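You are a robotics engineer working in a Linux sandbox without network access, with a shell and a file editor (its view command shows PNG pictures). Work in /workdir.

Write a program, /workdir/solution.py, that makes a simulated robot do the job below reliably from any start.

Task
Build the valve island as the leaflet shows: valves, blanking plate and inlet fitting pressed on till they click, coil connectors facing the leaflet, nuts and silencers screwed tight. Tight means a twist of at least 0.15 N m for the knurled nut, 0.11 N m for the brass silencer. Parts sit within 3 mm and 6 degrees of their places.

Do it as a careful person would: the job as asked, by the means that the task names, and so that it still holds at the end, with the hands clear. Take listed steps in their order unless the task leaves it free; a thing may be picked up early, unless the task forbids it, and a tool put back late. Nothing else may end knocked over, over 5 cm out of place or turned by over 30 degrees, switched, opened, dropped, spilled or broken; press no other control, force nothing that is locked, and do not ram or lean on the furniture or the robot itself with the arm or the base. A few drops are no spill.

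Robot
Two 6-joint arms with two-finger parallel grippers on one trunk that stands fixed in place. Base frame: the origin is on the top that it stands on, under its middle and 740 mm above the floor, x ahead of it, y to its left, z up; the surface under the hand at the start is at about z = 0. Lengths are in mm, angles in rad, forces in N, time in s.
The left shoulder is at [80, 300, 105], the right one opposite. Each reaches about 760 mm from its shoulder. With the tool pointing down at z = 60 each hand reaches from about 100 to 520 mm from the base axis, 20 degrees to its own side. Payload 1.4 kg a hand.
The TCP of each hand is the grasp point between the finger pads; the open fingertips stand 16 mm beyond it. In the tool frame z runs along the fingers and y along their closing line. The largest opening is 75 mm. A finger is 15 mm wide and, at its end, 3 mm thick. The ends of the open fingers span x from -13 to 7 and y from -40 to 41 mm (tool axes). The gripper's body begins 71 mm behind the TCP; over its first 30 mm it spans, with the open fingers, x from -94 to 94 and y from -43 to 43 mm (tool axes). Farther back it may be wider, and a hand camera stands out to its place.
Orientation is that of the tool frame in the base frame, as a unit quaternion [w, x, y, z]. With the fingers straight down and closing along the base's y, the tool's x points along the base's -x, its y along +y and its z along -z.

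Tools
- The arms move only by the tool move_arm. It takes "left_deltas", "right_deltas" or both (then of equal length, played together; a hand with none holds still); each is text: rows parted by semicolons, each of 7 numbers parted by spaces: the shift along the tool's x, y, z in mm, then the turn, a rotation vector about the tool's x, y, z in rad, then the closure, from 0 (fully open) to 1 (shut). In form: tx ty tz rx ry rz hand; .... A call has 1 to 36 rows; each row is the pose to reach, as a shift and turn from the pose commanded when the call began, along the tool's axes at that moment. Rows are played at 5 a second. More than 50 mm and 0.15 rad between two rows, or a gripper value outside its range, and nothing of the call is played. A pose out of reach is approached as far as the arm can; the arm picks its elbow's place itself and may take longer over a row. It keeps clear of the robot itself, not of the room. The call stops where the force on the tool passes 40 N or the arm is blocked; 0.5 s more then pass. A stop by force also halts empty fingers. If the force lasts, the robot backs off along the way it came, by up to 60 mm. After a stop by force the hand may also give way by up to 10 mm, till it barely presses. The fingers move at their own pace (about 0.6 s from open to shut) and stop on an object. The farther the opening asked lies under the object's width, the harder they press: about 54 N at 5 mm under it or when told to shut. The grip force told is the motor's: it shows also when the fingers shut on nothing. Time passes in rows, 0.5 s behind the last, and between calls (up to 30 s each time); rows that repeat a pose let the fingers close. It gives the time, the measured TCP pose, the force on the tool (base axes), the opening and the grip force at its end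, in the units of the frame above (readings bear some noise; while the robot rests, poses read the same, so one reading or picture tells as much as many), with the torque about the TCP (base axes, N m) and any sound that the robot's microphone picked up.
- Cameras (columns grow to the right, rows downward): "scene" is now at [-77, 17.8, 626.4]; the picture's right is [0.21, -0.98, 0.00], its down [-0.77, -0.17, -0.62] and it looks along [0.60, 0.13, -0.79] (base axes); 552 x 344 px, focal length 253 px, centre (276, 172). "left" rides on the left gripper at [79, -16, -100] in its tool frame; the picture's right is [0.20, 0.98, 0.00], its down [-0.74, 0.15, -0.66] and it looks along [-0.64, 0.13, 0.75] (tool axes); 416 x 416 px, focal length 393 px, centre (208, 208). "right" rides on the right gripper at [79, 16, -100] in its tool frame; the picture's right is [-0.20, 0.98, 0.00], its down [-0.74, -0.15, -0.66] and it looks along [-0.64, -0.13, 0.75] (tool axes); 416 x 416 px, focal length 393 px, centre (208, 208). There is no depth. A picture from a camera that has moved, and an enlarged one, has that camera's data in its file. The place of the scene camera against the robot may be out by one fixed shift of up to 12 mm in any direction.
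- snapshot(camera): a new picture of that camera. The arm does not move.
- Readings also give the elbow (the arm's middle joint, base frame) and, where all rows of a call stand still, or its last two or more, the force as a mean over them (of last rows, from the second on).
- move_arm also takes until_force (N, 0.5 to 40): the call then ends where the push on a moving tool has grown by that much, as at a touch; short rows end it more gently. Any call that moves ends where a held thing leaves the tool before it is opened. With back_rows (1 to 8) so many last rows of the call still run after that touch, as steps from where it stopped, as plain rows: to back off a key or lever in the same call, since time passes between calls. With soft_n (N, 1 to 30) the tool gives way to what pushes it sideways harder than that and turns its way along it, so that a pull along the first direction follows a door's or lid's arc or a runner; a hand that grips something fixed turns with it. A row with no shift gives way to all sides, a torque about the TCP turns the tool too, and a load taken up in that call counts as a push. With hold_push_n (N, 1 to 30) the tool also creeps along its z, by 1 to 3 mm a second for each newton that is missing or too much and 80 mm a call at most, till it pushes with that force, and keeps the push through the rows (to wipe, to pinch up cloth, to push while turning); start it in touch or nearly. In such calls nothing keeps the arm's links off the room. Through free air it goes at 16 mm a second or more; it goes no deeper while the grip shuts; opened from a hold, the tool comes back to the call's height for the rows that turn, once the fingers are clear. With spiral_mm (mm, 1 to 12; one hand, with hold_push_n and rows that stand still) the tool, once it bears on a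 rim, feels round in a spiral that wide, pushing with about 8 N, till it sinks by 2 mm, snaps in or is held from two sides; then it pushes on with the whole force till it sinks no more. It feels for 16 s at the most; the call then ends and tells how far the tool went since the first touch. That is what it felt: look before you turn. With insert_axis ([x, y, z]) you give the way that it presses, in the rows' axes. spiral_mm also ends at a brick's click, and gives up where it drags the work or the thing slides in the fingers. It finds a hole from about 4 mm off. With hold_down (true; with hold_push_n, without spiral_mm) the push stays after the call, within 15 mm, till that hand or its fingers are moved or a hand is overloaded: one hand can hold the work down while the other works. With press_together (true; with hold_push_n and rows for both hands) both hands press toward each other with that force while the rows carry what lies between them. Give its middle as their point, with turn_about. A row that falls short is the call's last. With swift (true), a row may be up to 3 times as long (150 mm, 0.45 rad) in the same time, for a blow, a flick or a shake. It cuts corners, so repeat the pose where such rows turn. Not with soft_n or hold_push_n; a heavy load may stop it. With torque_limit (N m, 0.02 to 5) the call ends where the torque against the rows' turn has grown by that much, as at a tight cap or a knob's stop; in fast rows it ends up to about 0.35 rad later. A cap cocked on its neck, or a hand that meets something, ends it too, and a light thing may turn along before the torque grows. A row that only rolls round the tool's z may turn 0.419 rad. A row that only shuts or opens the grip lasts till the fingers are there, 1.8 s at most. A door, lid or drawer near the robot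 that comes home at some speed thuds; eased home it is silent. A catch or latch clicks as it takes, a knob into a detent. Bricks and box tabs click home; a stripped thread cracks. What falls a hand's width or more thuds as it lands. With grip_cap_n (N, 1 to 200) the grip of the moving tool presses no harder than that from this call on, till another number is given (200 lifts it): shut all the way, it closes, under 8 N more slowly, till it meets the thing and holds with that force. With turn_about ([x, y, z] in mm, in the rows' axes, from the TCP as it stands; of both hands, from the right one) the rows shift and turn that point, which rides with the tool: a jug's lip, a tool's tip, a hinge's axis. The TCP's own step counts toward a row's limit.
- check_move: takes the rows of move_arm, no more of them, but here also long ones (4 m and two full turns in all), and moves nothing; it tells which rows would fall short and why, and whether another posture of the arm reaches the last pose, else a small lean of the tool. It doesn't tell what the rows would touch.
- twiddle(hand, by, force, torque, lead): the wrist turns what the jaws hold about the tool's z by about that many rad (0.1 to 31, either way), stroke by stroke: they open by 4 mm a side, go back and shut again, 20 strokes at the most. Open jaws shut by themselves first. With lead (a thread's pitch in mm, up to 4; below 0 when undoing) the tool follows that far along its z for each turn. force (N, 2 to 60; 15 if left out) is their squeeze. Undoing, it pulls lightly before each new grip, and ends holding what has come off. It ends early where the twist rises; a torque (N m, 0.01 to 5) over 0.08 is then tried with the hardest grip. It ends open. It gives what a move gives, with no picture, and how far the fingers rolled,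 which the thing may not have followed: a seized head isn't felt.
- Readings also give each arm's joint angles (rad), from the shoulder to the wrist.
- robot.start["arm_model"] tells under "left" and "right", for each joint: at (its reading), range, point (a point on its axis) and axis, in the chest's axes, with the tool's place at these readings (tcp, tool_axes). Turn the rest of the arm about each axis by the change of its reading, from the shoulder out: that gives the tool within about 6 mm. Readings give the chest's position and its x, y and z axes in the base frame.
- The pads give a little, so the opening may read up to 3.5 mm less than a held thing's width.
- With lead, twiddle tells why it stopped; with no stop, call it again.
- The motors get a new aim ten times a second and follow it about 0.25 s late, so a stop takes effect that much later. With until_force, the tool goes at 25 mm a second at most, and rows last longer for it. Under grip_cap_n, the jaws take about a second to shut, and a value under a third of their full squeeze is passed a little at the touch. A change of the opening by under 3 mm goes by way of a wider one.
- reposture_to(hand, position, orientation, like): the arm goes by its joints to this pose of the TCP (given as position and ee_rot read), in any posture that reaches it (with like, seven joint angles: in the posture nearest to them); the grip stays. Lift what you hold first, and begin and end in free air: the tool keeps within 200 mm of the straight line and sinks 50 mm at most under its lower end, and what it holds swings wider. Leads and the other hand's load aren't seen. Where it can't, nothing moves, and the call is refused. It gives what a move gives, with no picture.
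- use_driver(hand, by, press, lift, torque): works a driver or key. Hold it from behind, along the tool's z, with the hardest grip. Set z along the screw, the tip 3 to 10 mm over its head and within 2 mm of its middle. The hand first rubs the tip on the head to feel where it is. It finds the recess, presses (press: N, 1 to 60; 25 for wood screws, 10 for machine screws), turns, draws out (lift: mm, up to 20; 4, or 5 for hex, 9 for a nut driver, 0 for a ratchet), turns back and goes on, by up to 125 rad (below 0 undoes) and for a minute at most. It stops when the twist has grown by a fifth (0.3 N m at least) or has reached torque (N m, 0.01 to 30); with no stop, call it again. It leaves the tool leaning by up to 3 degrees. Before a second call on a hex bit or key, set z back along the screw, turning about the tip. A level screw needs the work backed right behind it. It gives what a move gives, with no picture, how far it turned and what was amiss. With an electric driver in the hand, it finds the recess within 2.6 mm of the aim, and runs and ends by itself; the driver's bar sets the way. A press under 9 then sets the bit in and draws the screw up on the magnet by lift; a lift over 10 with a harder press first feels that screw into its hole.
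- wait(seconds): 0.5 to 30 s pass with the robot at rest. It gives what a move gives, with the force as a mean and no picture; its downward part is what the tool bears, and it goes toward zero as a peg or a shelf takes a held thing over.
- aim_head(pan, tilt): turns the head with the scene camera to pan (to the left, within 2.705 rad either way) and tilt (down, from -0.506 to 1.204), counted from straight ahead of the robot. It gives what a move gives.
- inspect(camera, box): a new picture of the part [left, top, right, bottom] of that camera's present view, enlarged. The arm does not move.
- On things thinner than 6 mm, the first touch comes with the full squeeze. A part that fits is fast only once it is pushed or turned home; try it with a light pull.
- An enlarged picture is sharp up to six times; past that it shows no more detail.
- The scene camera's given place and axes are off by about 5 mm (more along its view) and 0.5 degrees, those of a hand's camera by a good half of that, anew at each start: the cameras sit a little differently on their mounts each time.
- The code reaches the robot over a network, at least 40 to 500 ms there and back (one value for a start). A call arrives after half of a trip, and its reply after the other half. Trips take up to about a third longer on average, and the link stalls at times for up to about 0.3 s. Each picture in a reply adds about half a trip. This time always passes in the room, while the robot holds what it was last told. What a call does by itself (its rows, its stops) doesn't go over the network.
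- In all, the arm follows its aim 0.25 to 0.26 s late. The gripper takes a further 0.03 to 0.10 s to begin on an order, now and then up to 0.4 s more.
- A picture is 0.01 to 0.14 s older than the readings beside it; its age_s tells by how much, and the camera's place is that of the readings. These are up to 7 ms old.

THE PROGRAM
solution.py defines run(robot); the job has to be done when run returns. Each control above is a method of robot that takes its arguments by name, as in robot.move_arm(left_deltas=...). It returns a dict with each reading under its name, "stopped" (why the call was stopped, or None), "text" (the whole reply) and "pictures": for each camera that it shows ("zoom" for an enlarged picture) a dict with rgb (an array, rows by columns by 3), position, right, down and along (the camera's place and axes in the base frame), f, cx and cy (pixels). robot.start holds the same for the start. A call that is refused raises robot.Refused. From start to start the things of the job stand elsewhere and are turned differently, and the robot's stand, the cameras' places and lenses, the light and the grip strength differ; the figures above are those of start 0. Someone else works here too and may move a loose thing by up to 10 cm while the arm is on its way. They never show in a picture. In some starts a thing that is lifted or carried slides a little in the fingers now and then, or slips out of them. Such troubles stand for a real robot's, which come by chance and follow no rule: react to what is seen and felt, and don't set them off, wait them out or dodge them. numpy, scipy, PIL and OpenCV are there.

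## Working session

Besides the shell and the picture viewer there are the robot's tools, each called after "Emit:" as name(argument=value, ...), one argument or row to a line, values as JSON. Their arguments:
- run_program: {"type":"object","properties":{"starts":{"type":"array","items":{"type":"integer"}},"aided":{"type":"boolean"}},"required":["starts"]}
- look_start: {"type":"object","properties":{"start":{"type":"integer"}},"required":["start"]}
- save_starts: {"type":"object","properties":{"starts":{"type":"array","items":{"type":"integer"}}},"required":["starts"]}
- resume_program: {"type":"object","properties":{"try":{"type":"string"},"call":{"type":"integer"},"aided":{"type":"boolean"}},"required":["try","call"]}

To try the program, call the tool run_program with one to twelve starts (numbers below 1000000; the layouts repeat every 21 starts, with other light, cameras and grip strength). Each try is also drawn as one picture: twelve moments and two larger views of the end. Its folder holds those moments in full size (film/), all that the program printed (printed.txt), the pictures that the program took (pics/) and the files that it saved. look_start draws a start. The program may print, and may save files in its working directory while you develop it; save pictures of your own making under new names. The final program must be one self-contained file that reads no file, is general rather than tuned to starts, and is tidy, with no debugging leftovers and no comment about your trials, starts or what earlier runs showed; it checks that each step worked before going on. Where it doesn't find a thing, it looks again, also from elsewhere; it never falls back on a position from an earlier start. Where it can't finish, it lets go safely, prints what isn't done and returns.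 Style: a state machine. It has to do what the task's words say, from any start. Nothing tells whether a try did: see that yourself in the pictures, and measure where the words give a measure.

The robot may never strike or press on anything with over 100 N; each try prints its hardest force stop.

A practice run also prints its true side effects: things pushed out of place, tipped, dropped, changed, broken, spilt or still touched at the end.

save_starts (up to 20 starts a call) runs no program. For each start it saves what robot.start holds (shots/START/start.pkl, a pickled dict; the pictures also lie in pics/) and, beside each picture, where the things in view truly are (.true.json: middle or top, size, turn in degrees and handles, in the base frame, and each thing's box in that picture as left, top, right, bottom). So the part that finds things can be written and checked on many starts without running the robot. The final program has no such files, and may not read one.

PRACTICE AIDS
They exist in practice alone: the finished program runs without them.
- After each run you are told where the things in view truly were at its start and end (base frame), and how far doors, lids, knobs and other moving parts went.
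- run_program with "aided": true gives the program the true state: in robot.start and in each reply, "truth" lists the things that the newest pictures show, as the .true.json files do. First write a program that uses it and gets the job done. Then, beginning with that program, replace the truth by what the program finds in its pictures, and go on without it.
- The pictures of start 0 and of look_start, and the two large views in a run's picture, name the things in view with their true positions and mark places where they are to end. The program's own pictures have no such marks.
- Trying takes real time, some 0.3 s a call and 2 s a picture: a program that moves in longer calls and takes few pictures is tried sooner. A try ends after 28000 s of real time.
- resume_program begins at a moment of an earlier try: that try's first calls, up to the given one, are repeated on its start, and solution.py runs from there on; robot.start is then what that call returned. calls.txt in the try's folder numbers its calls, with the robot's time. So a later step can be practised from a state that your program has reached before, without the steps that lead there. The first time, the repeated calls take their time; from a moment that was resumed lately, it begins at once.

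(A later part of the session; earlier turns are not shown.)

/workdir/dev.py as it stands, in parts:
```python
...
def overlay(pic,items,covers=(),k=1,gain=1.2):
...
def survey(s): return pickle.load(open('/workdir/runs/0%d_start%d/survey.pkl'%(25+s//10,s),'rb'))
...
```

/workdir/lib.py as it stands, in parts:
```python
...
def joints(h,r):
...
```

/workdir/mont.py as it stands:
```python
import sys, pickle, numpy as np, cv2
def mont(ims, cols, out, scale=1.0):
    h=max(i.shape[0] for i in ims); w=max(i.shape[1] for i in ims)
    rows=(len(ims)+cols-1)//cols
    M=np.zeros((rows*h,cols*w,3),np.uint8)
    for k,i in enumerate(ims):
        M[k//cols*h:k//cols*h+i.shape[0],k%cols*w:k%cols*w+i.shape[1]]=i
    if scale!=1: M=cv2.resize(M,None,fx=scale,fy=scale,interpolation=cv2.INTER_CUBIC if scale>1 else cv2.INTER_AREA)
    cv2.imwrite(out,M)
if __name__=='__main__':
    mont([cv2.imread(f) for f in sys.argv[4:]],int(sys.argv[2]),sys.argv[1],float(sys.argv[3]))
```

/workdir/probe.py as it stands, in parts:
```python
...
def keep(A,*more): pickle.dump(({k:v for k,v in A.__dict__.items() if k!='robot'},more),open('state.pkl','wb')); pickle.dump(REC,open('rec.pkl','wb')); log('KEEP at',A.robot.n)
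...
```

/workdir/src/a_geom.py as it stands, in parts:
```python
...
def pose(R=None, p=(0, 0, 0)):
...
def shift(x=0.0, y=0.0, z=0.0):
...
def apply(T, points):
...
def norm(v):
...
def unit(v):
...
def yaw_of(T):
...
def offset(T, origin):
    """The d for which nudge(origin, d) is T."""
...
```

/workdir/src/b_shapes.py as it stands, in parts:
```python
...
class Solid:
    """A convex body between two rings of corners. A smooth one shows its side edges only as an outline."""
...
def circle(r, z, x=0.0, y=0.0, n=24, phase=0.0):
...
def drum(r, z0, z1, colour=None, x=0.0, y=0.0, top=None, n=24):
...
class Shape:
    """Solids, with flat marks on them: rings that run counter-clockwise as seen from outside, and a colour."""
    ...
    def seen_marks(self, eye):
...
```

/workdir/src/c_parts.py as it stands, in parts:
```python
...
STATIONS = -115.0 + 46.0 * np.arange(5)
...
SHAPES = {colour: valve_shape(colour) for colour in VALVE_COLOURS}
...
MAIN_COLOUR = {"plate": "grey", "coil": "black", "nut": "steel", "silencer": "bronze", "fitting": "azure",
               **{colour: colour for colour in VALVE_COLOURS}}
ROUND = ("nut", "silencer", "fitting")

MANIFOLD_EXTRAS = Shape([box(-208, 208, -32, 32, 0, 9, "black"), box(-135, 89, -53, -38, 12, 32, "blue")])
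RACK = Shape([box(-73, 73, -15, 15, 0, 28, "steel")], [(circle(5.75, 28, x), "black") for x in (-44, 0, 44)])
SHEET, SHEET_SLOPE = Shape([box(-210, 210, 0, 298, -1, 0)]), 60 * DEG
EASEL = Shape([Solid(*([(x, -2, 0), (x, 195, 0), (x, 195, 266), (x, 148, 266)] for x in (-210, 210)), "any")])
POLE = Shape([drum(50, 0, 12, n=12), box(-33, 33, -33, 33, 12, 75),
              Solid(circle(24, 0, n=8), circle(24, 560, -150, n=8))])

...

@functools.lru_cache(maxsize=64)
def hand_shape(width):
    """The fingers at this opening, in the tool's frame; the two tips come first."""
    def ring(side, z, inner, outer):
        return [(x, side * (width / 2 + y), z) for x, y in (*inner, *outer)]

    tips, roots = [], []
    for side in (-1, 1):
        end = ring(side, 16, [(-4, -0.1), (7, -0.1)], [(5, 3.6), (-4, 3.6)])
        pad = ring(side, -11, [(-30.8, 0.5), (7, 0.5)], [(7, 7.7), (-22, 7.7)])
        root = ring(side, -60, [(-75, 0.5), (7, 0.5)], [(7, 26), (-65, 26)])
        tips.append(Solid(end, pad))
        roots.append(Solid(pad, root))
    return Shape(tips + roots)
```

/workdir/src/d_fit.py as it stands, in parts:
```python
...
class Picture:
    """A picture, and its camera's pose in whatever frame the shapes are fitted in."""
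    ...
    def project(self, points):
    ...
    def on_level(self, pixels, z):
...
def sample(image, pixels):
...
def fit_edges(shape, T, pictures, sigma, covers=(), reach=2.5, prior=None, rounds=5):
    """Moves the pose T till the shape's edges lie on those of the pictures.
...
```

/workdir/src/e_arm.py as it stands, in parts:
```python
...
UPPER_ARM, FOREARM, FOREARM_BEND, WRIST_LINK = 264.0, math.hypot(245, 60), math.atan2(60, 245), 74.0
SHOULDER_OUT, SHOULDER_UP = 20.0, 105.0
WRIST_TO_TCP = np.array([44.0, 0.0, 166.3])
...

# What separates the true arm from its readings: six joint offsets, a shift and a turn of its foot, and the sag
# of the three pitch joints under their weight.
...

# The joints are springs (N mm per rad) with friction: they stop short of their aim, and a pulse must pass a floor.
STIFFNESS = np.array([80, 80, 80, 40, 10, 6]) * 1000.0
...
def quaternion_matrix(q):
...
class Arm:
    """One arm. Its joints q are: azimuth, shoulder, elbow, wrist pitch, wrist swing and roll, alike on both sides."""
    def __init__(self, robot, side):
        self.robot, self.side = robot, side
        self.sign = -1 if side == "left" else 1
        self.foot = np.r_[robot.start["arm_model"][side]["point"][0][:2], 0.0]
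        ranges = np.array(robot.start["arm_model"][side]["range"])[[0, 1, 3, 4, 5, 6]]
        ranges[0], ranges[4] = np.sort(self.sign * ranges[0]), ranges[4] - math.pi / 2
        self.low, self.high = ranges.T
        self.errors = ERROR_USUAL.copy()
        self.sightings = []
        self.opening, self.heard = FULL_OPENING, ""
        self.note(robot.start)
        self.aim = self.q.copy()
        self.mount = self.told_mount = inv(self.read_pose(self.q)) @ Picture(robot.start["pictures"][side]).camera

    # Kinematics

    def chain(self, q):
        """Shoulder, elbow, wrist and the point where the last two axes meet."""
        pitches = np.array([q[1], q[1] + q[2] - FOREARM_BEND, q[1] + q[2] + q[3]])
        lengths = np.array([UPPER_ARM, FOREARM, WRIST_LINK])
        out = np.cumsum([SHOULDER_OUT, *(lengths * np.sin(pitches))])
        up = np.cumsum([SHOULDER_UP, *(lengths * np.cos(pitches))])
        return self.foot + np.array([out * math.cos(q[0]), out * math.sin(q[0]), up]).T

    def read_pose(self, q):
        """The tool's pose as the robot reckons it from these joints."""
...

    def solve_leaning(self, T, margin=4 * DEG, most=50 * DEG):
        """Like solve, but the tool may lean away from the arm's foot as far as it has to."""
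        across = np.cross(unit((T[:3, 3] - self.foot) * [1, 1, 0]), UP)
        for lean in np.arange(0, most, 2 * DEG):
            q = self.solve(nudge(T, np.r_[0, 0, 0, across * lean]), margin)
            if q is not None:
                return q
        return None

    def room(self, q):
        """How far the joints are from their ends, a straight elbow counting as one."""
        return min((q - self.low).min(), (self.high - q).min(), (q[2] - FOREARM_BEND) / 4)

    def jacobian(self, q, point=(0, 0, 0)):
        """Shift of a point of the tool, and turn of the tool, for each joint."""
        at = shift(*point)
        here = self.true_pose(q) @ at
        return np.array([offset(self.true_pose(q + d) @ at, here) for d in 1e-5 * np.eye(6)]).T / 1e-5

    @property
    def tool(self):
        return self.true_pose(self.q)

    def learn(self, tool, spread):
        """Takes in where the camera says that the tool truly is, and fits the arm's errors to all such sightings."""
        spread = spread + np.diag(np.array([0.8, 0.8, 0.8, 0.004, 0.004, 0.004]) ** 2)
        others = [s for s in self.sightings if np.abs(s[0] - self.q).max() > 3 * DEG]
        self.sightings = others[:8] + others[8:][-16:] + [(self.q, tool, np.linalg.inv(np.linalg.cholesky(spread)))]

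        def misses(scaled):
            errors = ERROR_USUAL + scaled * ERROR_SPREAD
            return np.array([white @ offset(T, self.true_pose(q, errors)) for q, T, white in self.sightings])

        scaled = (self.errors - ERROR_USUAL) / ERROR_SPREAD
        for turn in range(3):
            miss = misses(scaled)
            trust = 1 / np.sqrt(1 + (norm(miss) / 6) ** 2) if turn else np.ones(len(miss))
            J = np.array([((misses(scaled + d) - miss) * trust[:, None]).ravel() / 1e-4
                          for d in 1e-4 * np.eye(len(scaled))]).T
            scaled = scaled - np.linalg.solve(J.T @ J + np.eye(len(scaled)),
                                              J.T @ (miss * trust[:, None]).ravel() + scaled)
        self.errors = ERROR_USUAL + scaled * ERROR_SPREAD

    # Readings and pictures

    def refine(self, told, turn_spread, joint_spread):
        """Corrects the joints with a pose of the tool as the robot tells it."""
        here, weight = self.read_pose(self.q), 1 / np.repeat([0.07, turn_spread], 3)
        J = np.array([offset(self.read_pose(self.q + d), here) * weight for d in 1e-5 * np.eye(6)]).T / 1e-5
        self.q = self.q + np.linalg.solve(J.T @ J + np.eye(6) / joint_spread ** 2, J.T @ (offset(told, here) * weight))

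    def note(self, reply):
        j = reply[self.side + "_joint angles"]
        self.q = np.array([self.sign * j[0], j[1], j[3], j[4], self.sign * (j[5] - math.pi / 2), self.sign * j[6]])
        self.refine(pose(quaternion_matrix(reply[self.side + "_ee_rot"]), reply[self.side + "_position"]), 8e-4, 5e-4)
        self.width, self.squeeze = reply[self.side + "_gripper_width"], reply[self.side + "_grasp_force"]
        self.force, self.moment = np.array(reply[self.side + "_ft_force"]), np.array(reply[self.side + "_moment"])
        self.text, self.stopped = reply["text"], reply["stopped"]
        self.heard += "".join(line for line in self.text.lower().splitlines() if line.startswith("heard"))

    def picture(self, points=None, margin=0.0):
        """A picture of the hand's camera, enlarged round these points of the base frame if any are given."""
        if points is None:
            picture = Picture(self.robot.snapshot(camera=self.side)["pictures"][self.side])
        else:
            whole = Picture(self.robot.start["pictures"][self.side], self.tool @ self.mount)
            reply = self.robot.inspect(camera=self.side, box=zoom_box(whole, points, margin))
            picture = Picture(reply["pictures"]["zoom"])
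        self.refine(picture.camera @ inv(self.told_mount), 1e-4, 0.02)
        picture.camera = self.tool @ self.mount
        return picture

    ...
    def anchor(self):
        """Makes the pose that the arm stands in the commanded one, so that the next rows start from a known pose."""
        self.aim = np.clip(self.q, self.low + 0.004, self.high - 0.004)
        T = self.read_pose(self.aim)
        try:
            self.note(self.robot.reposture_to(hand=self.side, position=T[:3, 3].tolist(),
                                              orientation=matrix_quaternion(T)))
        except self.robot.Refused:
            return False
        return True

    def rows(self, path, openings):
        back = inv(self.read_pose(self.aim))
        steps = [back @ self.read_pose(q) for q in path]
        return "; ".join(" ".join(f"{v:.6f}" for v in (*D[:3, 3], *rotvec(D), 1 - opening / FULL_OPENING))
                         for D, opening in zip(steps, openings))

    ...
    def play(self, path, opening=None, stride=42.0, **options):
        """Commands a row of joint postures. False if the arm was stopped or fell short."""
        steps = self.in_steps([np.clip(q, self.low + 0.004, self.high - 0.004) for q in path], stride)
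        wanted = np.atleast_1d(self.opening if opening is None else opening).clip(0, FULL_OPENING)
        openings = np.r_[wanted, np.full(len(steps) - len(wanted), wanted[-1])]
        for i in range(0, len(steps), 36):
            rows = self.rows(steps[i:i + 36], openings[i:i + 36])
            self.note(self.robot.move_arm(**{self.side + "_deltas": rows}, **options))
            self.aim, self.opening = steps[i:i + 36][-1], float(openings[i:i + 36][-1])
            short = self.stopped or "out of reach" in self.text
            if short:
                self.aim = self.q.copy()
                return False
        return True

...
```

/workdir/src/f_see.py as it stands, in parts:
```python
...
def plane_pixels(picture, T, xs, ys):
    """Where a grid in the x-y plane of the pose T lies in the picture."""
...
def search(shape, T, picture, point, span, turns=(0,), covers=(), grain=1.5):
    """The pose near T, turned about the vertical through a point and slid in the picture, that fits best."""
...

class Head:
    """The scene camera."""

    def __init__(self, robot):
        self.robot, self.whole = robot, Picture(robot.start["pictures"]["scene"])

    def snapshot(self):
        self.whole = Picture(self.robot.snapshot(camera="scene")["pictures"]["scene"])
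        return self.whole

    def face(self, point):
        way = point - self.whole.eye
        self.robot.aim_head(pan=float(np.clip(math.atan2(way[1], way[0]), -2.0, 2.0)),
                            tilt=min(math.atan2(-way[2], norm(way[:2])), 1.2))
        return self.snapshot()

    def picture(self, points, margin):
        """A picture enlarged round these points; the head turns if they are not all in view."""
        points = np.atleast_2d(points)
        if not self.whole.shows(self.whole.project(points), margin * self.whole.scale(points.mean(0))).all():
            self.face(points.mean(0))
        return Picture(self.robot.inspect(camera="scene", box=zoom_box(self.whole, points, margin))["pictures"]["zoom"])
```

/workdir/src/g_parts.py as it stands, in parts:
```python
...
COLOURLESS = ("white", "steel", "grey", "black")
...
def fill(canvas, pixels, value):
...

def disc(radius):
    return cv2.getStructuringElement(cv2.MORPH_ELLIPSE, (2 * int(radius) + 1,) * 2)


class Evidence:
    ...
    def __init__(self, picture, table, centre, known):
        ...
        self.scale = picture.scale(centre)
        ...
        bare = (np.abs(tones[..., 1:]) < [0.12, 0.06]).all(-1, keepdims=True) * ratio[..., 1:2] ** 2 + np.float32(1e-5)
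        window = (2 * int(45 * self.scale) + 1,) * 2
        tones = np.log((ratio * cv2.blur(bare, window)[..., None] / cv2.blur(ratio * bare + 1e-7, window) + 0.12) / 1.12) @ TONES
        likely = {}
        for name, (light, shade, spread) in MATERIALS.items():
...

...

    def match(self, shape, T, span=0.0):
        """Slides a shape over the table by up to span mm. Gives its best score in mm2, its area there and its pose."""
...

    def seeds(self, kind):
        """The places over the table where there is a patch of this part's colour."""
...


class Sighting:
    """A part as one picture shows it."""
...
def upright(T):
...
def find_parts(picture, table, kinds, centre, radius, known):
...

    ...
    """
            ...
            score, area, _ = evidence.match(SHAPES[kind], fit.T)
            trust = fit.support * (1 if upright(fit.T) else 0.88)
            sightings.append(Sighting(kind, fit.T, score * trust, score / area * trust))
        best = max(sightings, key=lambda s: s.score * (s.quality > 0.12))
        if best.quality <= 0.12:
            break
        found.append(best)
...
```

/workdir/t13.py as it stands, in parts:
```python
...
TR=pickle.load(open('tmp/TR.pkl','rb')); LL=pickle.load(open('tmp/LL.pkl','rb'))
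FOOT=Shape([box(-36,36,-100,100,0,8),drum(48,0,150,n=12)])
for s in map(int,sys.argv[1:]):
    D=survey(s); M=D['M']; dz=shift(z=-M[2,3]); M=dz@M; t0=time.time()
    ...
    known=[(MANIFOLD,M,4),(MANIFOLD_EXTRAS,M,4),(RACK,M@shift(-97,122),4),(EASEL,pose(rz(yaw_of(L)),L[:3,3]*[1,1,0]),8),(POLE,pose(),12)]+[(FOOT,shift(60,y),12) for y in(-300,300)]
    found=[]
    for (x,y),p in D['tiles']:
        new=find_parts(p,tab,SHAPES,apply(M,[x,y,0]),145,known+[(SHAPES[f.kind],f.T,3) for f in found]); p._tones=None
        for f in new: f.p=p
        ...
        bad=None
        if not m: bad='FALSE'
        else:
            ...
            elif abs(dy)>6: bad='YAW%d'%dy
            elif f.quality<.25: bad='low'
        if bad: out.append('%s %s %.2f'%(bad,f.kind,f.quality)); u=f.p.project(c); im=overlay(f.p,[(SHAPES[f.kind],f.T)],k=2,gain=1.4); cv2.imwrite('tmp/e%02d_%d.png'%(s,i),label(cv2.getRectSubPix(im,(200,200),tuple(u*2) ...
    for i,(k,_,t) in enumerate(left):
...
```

```bash
cd /workdir; cp src/e_arm.py tmp/e_arm_old.py; python3 - <<'E'
c=open('src/c_parts.py').read()
c=c.replace('''def hand_shape(width):
    """The fingers''','''def finger_shape(width):
    """The fingers''').replace('maxsize=64','maxsize=128')
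c=c.rstrip()+'''


GRIPPER = Shape([box(-99, 8, -43, 43, -92, -58), drum(32, -200, -92, x=-44, n=8)])
CAMERAS = {side: Shape([box(74, 106, y - 16, y + 16, -131, -99),
                        Solid(*([(-15, -14, z - 10), (80, y - 10, z), (80, y + 10, z), (-15, 14, z - 10)] for z in (-126, -110)))])
           for side, y in (("left", -18), ("right", 18))}
FOOT = Shape([box(-36, 36, -100, 100, 0, 8), drum(40, 8, 60, n=12), drum(58, 60, 140, n=12)])
LINKS = [Shape([box(-36, 36, -38, 38, -36, 264)]),
         Shape([box(-98, 45, -50, 50, -45, 90), box(-92, -28, -33, 33, 90, 278)]),
         Shape([box(-72, 34, -42, 42, -34, 108)])]


'''
open('src/c_parts.py','w').write(c)

a=open('src/e_arm.py').read()
i=a.index('# What separates the true arm'); j=a.index('# The joints are springs')
a=a[:i]+'''# What separates the true arm from its motors: six joint offsets, a shift and a tilt of its foot against the head
# camera's view, and the sag of the three pitch joints. The robot's readings are set to be right in one posture.
ERROR_USUAL = np.r_[0, 0, 0, -4.5 * DEG, np.zeros(10)]
ERROR_SPREAD = np.r_[np.array([1, 1, 1, 2.5, 1.5, 1.5]) * DEG, 9, 9, 5, np.array([0.4, 0.4, 0.4, 0.4, 0.5]) * DEG]
TRUE_POSTURE = np.array([0.0, 0.44, 1.33, 1.38, 0.0, 0.0])

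'''+a[j:]
i=a.index('        self.note(robot.start)'); j=a.index('    # Kinematics')
a=a[:i]+'''        self.table = None
        self.note(robot.start)
        self.commanded = self.told
        self.mount = self.told_mount = inv(self.told) @ Picture(robot.start["pictures"][side]).camera

'''+a[j:]
a=a.replace('''        self.errors = ERROR_USUAL.copy()
''','''        self.errors, self.bias = ERROR_USUAL.copy(), self.reading_bias(ERROR_USUAL)
''')
i=a.index('    def chain(self, q):'); j=a.index('    def solve_leaning')
a=a[:i]+'''    def link_poses(self, q):
        """The upper arm at the shoulder, the forearm at the elbow, the wrist, and the tool."""
        turn = rz(q[0])
        upper = pose(turn @ ry(q[1]), self.foot + turn @ [SHOULDER_OUT, 0, SHOULDER_UP])
        fore = upper @ pose(ry(q[2]), (0, 0, UPPER_ARM))
        wrist = fore @ pose(ry(q[3]), (-FOREARM * math.sin(FOREARM_BEND), 0, FOREARM * math.cos(FOREARM_BEND)))
        hand = rx(q[4]) @ rz(q[5])
        return upper, fore, wrist, wrist @ pose(hand, hand @ WRIST_TO_TCP + WRIST_LINK * UP)

    def tool_pose(self, q):
        return self.link_poses(q)[3]

    def joints_for(self, T):
        """The inverse of tool_pose; where T is out of reach, the arm is stretched toward it."""
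        x, y, z = T[:3, 3] - T[:3, :3] @ WRIST_TO_TCP - self.foot
        azimuth = math.atan2(y, x)
        M = rz(-azimuth) @ T[:3, :3]
        pitch = math.atan2(M[0, 2], M[2, 2]) % (2 * math.pi)
        out = math.hypot(x, y) - SHOULDER_OUT - WRIST_LINK * math.sin(pitch)
        up = z - SHOULDER_UP - WRIST_LINK * math.cos(pitch)
        cosine = (out * out + up * up - UPPER_ARM ** 2 - FOREARM ** 2) / (2 * UPPER_ARM * FOREARM)
        bend = math.acos(min(1.0, max(-1.0, cosine)))
        shoulder = math.atan2(out, up) - math.atan2(FOREARM * math.sin(bend), UPPER_ARM + FOREARM * math.cos(bend))
        elbow = bend + FOREARM_BEND
        swing_ = -math.asin(min(1.0, max(-1.0, M[1, 2])))
        return np.array([azimuth, shoulder, elbow, pitch - shoulder - elbow, swing_, math.atan2(M[1, 0], M[1, 1])])

    @staticmethod
    def joint_errors(q, errors):
        upper, fore, hand = math.sin(q[1]), math.sin(q[1] + q[2] - FOREARM_BEND), math.sin(q[1] + q[2] + q[3])
        loads = np.array([upper + 0.5 * (fore - 1) + 0.2 * hand, fore - 1 + 0.4 * hand, hand])
        return errors[:6] + np.array([0, *(errors[11:] * loads), 0, 0])

    def foot_error(self, errors):
        R = rx(errors[9]) @ ry(errors[10])
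        return pose(R, self.foot + errors[6:9] - R @ self.foot)

    def reading_bias(self, errors):
        """The shift from the tool's pose as told to where the motors alone would put it."""
        q = TRUE_POSTURE
        return shift(*(self.tool_pose(q) - self.tool_pose(q + self.joint_errors(q, errors)))[:3, 3])

    def true_pose(self, q, errors=None):
        errors = self.errors if errors is None else errors
        return self.foot_error(errors) @ self.tool_pose(q + self.joint_errors(q, errors))

    def solve(self, T, margin=2 * DEG):
        """The joints that truly bring the tool to T, or None."""
        q = self.joints_for(inv(self.foot_error(self.errors)) @ T)
        if q[2] - FOREARM_BEND < DEG:
            return None
        q = q - self.joint_errors(q - self.errors[:6], self.errors)
        return q if self.room(q) >= margin else None

    def hand(self, T, opening):
        """The shapes of the hand, with the tool at T."""
        return [(finger_shape(round(opening)), T), (GRIPPER, T), (CAMERAS[self.side], T)]

    def body(self, q, opening):
        """The shapes of the hand and the links, from the fingers back."""
        poses = [self.foot_error(self.errors) @ T for T in self.link_poses(q + self.joint_errors(q, self.errors))]
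        return self.hand(poses[3], opening) + list(zip(LINKS, poses))[::-1]

'''+a[j:]
i=a.index('    @property\n    def tool(self)'); j=a.index('        self.width, self.squeeze')
a=a[:i]+'''    @property
    def q(self):
        return self.joints_for(self.bias @ self.told)

    @property
    def aim(self):
        return self.joints_for(self.bias @ self.commanded)

    @property
    def tool(self):
        return self.true_pose(self.q)

    def learn(self, tool, spread):
        """Takes in where the camera says that the tool truly is, and fits the arm's errors to all such sightings."""
        spread = spread + np.diag(np.array([0.8, 0.8, 0.8, 0.004, 0.004, 0.004]) ** 2)
        others = [s for s in self.sightings if norm(offset(s[0], self.told) * [1, 1, 1, 200, 200, 200]) > 20]
        self.sightings = others[:4] + others[4:][-12:] + [(self.told, tool, np.linalg.inv(np.linalg.cholesky(spread)))]

        def misses(scaled):
            errors = ERROR_USUAL + scaled * ERROR_SPREAD
            bias = self.reading_bias(errors)
            return np.array([white @ offset(T, self.true_pose(self.joints_for(bias @ told), errors))
                             for told, T, white in self.sightings])

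        scaled = (self.errors - ERROR_USUAL) / ERROR_SPREAD
        for turn in range(3):
            miss = misses(scaled)
            trust = 1 / np.sqrt(1 + (norm(miss) / 6) ** 2) if turn else np.ones(len(miss))
            J = np.array([((misses(scaled + d) - miss) * trust[:, None]).ravel() / 1e-4
                          for d in 1e-4 * np.eye(len(scaled))]).T
            scaled = scaled - np.linalg.solve(J.T @ J + np.eye(len(scaled)),
                                              J.T @ (miss * trust[:, None]).ravel() + scaled)
        self.errors = ERROR_USUAL + scaled * ERROR_SPREAD
        self.bias = self.reading_bias(self.errors)

    # Readings and pictures

    def note(self, reply):
        self.told = pose(quaternion_matrix(reply[self.side + "_ee_rot"]), reply[self.side + "_position"])
'''+a[j:]
a=a.replace("self.refine(picture.camera @ inv(self.told_mount), 1e-4, 0.02)","self.told = picture.camera @ inv(self.told_mount)")
a=a.replace("hand_shape","finger_shape")
i=a.index('        self.aim = np.clip(self.q'); j=a.index('        try:\n            self.note(self.robot.reposture_to')
a=a[:i]+'''        T = self.commanded = inv(self.bias) @ self.tool_pose(np.clip(self.q, self.low + DEG, self.high - DEG))
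'''+a[j:]
a=a.replace("back = inv(self.read_pose(self.aim))","back = inv(self.bias @ self.commanded)")
a=a.replace('''            self.aim, self.opening = steps[i:i + 36][-1], float(openings[i:i + 36][-1])
            short = self.stopped or "out of reach" in self.text
            if short:
                self.aim = self.q.copy()
''','''            self.commanded = inv(self.bias) @ self.tool_pose(steps[i:i + 36][-1])
            self.opening = float(openings[i:i + 36][-1])
            if self.stopped or "out of reach" in self.text:
                self.commanded = self.told
''')
a=a.replace("read_pose","tool_pose")
open('src/e_arm.py','w').write(a)

f=open('src/f_see.py').read()
i=f.index('class Head:')
f=f[:i]+'''def find_leaflet(picture, M):
    """The pose of the sheet that leans behind the manifold, or None."""
    fits = []
    for x in (0, -100, 100):
        guess = M @ pose(rx(SHEET_SLOPE), (x, 230, 5))
        T = search(SHEET, guess, picture, apply(guess, SHEET.centre), 90, np.arange(-12, 13, 6) * DEG, grain=8)
        T = pose(rz(yaw_of(T)) @ rx(SHEET_SLOPE), picture.on_level(picture.project(T[:3, 3]), 5))
        fits.append(fit_edges(SHEET, T, [picture], [40, 40, 3, 0.01, 0.01, 0.2], reach=25, rounds=8))
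    best = max(fits, key=lambda f: f.support)
    return best.T if best.support > 0.75 else None


def read_order(picture, sheet):
    """The kinds of part on the five stations as the leaflet's view from above has them, or None."""
    panel = sample(picture.tones, plane_pixels(picture, sheet, np.arange(90, 204, 0.4), np.arange(88, 42, -0.4)))
    panel = cv2.GaussianBlur(panel - np.median(panel, (0, 1)), (0, 0), 1.5)
    ink = cv2.morphologyEx(np.uint8(panel[..., 0] < -0.15), cv2.MORPH_OPEN, np.ones((11, 11)))
    count, _, boxes, _ = cv2.connectedComponentsWithStats(ink)
    if count < 2:
        return None
    left, top, width, height, _ = max(boxes[1:], key=lambda b: b[4])
    spots = [left + width / 2 - 0.5, top + height / 2 - 0.5] + np.c_[STATIONS, np.full(5, 13)] * width / 414
    tones = sample(panel, spots[None])[0, :, 1:]
    inks = {"blue": (-0.7, -0.05), "red": (0.7, -0.35), "green": (-0.2, 0.4), "yellow": (0.8, 0.2), "plate": (0, 0)}
    misfits = sorted((norm(tones - [inks[kind] for kind in order]).sum(), order) for order in itertools.permutations(inks))
    return misfits[0][1] if misfits[1][0] - misfits[0][0] > 0.15 and 200 < width < 250 else None


'''+f[i:]
open('src/f_see.py','w').write(f.rstrip()+'\n')
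E
cat > t11.py <<'E'
from dev import *
LL={}
for s in range(20):
    D=survey(s); M=D['M']; L=find_leaflet(D['leaf'],M); LL[s]=L
    print(s,None if L is None else read_order(D['panel'],L))
    if s in (12,2):
        class r: start=pickle.load(open('shots/%d/start.pkl'%s,'rb'))
        it=[(POLE,pose())]
        for side,q in zip(('left','right'),D['q']):
            A=Arm(r,side); A.told=A.tool_pose(q); it+=A.body(A.q,75)+[(FOOT,shift(*A.foot))]
        it+=[(MANIFOLD_EXTRAS,M,(0,0,255)),(RACK,M@shift(-97,122),(0,0,255)),(EASEL,pose(rz(yaw_of(L)),L[:3,3]*[1,1,0]),(0,0,255))]
        cv2.imwrite('tmp/r%02d.png'%s,overlay(D['whole'],it,k=1.7))
pickle.dump(LL,open('tmp/LL.pkl','wb'))
E
python3 t11.py | sort -k2 | uniq -c -f1; python3 mont.py tmp/b.png 2 1 tmp/r12.png tmp/r02.png
```

```text
     20 0 ('blue', 'red', 'plate', 'green', 'yellow')
```

View /workdir/tmp/b.png

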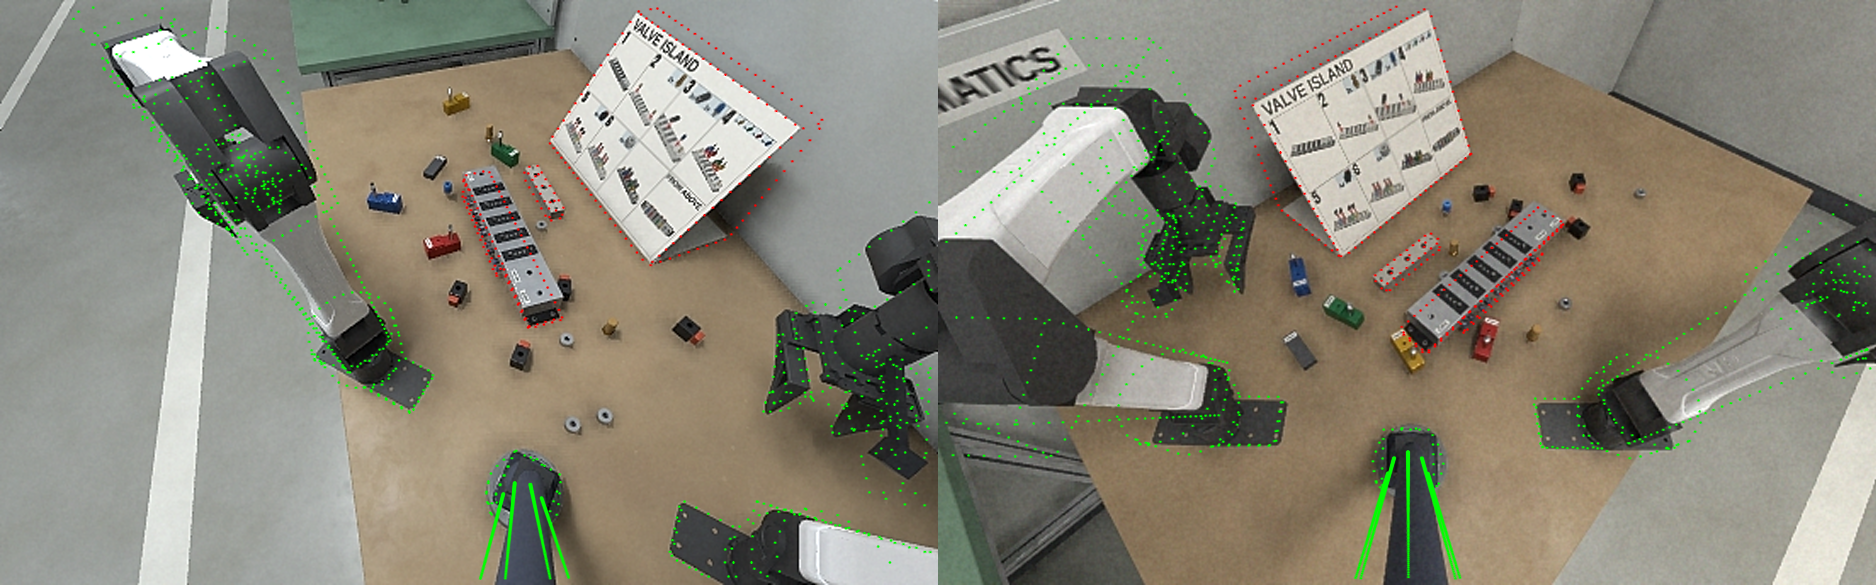

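```bash
cd /workdir; python3 - <<'E'
c=open('src/c_parts.py').read()
c=c.replace('circle(24, 0, n=8), circle(24, 560','circle(20, 0, n=8), circle(18, 560').replace('''ROUND = (''','''COUNTS = {kind: {"coil": 4, "nut": 4, "silencer": 2}.get(kind, 1) for kind in SHAPES}
ROUND = (''')
open('src/c_parts.py','w').write(c)
g=open('src/g_parts.py').read()
i=g.index('    def match(self'); j=g.index('    def seeds(self')
g=g[:i]+'''    def paint(self, shape, T):
        """The shape's materials, a small canvas with their numbers from 1 on, and its corner in the picture."""
        eye, k = apply(inv(T), self.picture.eye), shape.stack_axis
        patches = [(s.corners, s.colour) for s in sorted(shape.solids, key=lambda s: -abs(eye[k] - s.centre[k]))]
        patches = [(self.picture.project(apply(T, ring)), name) for ring, name in patches + shape.seen_marks(eye)]
        pixels, names = np.vstack([p for p, _ in patches]), sorted({name for _, name in patches})
        corner = np.floor(pixels.min(0))
        canvas = np.zeros((pixels.max(0) - corner + 2).clip(1, 400).astype(int)[::-1], np.uint8)
        for patch, name in patches:
            fill(canvas, patch - corner - 0.4 * unit(patch - patch.mean(0)), names.index(name) + 1)
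        return names, canvas, corner

    def match(self, shape, T, span=0.0):
        """Slides a shape over the table by up to span mm. Gives its best score in mm2, its area and its pose there."""
        (names, canvas, corner), n = self.paint(shape, T), int(span * self.scale)
        scores = sum(cv2.matchTemplate(window(self[name], corner - n, np.add(canvas.shape, 2 * n)),
                                       np.float32(canvas == i + 1), cv2.TM_CCORR) for i, name in enumerate(names))
        middle = apply(T, shape.centre)
        moved = self.picture.on_level(self.picture.project(middle) + cv2.minMaxLoc(scores)[3] - n, middle[2]) - middle
        return scores.max() / self.scale ** 2, np.count_nonzero(canvas) / self.scale ** 2, shift(*moved) @ T

    def stands_out(self, shape, T):
        """From 0 to 1, how far the shape is ringed by bare table."""
        (_, canvas, corner), n = self.paint(shape, T), int(5 * self.scale) + 2
        inside = np.pad(np.uint8(canvas > 0), n)
        ring = cv2.dilate(inside, disc(n)) > cv2.dilate(inside, disc(n / 2))
        return float(window(self.table, corner - n, ring.shape)[ring].mean()) if ring.any() else 0.0

'''+g[j:]
g=g.replace('''def disc(radius):''','''def window(image, corner, shape):
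    return cv2.warpAffine(image, np.c_[np.eye(2), -corner], tuple(shape[::-1]), flags=cv2.INTER_NEAREST)


def disc(radius):''')
g=g.replace('''        window = (2 * int(45 * self.scale) + 1,) * 2
        tones = np.log((ratio * cv2.blur(bare, window)[..., None] / cv2.blur(ratio * bare + 1e-7, window) + 0.12) / 1.12) @ TONES
''','''        around = (2 * int(45 * self.scale) + 1,) * 2
        ratio = ratio * cv2.blur(bare, around)[..., None] / cv2.blur((ratio - 1) * (bare - 1e-5) + bare, around)
        tones = np.log((ratio + 0.12) / 1.12) @ TONES
''')
g=g.replace('''            trust = fit.support * (1 if upright(fit.T) else 0.88)
            sightings.append(Sighting(kind, fit.T, score * trust, score / area * trust))
''','''            trust = fit.support * (1 if upright(fit.T) else 0.85)
            ring = evidence.stands_out(SHAPES[kind], fit.T)
            sightings.append(Sighting(kind, fit.T, score * trust, score / area * trust * min(1.0, ring / 0.6) ** (1.5 if MAIN_COLOUR[kind] in COLOURLESS else 0.5)))
            sightings[-1].dbg=(score/area,fit.support,ring)
''').replace('0.12))\n        if best.quality <= 0.12','0.08))\n        if best.quality <= 0.08')
g+='''

def same_spot(a, b):
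    """Whether two parts, or sightings of parts, claim the same room."""
    A, B = SHAPES[a.kind], SHAPES[b.kind]
    return norm(apply(a.T, A.centre) - apply(b.T, B.centre)) < 14 or gap([(A, a.T)], [(B, b.T)], 0) < -4
'''
open('src/g_parts.py','w').write(g)
t=open('t13.py').read()
t=t.replace('''    found=[]
''','''    class r: start=pickle.load(open('shots/%d/start.pkl'%s,'rb'))
    for side,q in zip(('left','right'),D['q']):
        A=Arm(r,side); A.told=A.tool_pose(q); known+=[(a,b,10) for a,b in A.body(A.q,75)]
    found=[]
''').replace("+[(SHAPES[f.kind],f.T,3) for f in found]","").replace("FOOT=Shape([box(-36,36,-100,100,0,8),drum(48,0,150,n=12)])\n","")
t=t.replace('''    out=[];''','''    keep=[]
    for f in sorted(found,key=lambda f:-f.score*f.quality):
        if not any(same_spot(f,o) for o in keep): keep.append(f)
    found=keep
    out=[];''').replace("<25]","<35]").replace("'%s %s %.2f'%(bad,f.kind,f.quality)","'%s %s %.2f (%.2f %.2f %.2f)'%(bad,f.kind,f.quality,*f.dbg)").replace("if not m: bad='FALSE'","if not m: bad='FALSE' if f.quality>.12 else None").replace("f.quality<.25","f.quality<.2")
open('t13.py','w').write(t)
E
cat > e13 <<'E'
rm -f tmp/e[01]*.png; (python3 t13.py 0 1 2 3 4 5 6 7 8 9 > tmp/o1 2>&1 & python3 t13.py 10 11 12 13 14 15 16 17 18 19 > tmp/o2 2>&1; wait); cat tmp/o1 tmp/o2 | tr -d "'" | cut -c1-400; python3 mont.py tmp/a.png 9 1 $(ls tmp/e[01]*.png | head -54)
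E
bash e13
```

```text
0 7.7s [] missed []
1 7.7s [FALSE fitting 0.22 (0.44 0.51 0.56)] missed [nut]
2 7.2s [REST nut 0.09 (0.16 1.00 0.44)] missed [nut]
3 7.8s [] missed []
4 7.8s [] missed []
5 7.8s [] missed []
6 6.1s [] missed [blue, plate, green, nut]
7 8.0s [] missed []
8 7.7s [FALSE fitting 0.17 (0.43 0.40 0.56)] missed []
9 7.6s [] missed []
10 7.6s [] missed []
11 8.3s [] missed []
12 7.4s [] missed []
13 7.8s [] missed []
14 7.6s [] missed []
15 8.4s [FALSE nut 0.18 (0.37 0.62 0.52)] missed []
16 8.3s [] missed [coil, nut]
17 8.9s [] missed []
18 7.4s [low fitting 0.12 (0.17 0.73 0.97)] missed []
19 6.6s [REST nut 0.12 (0.26 1.00 0.41)] missed []
```

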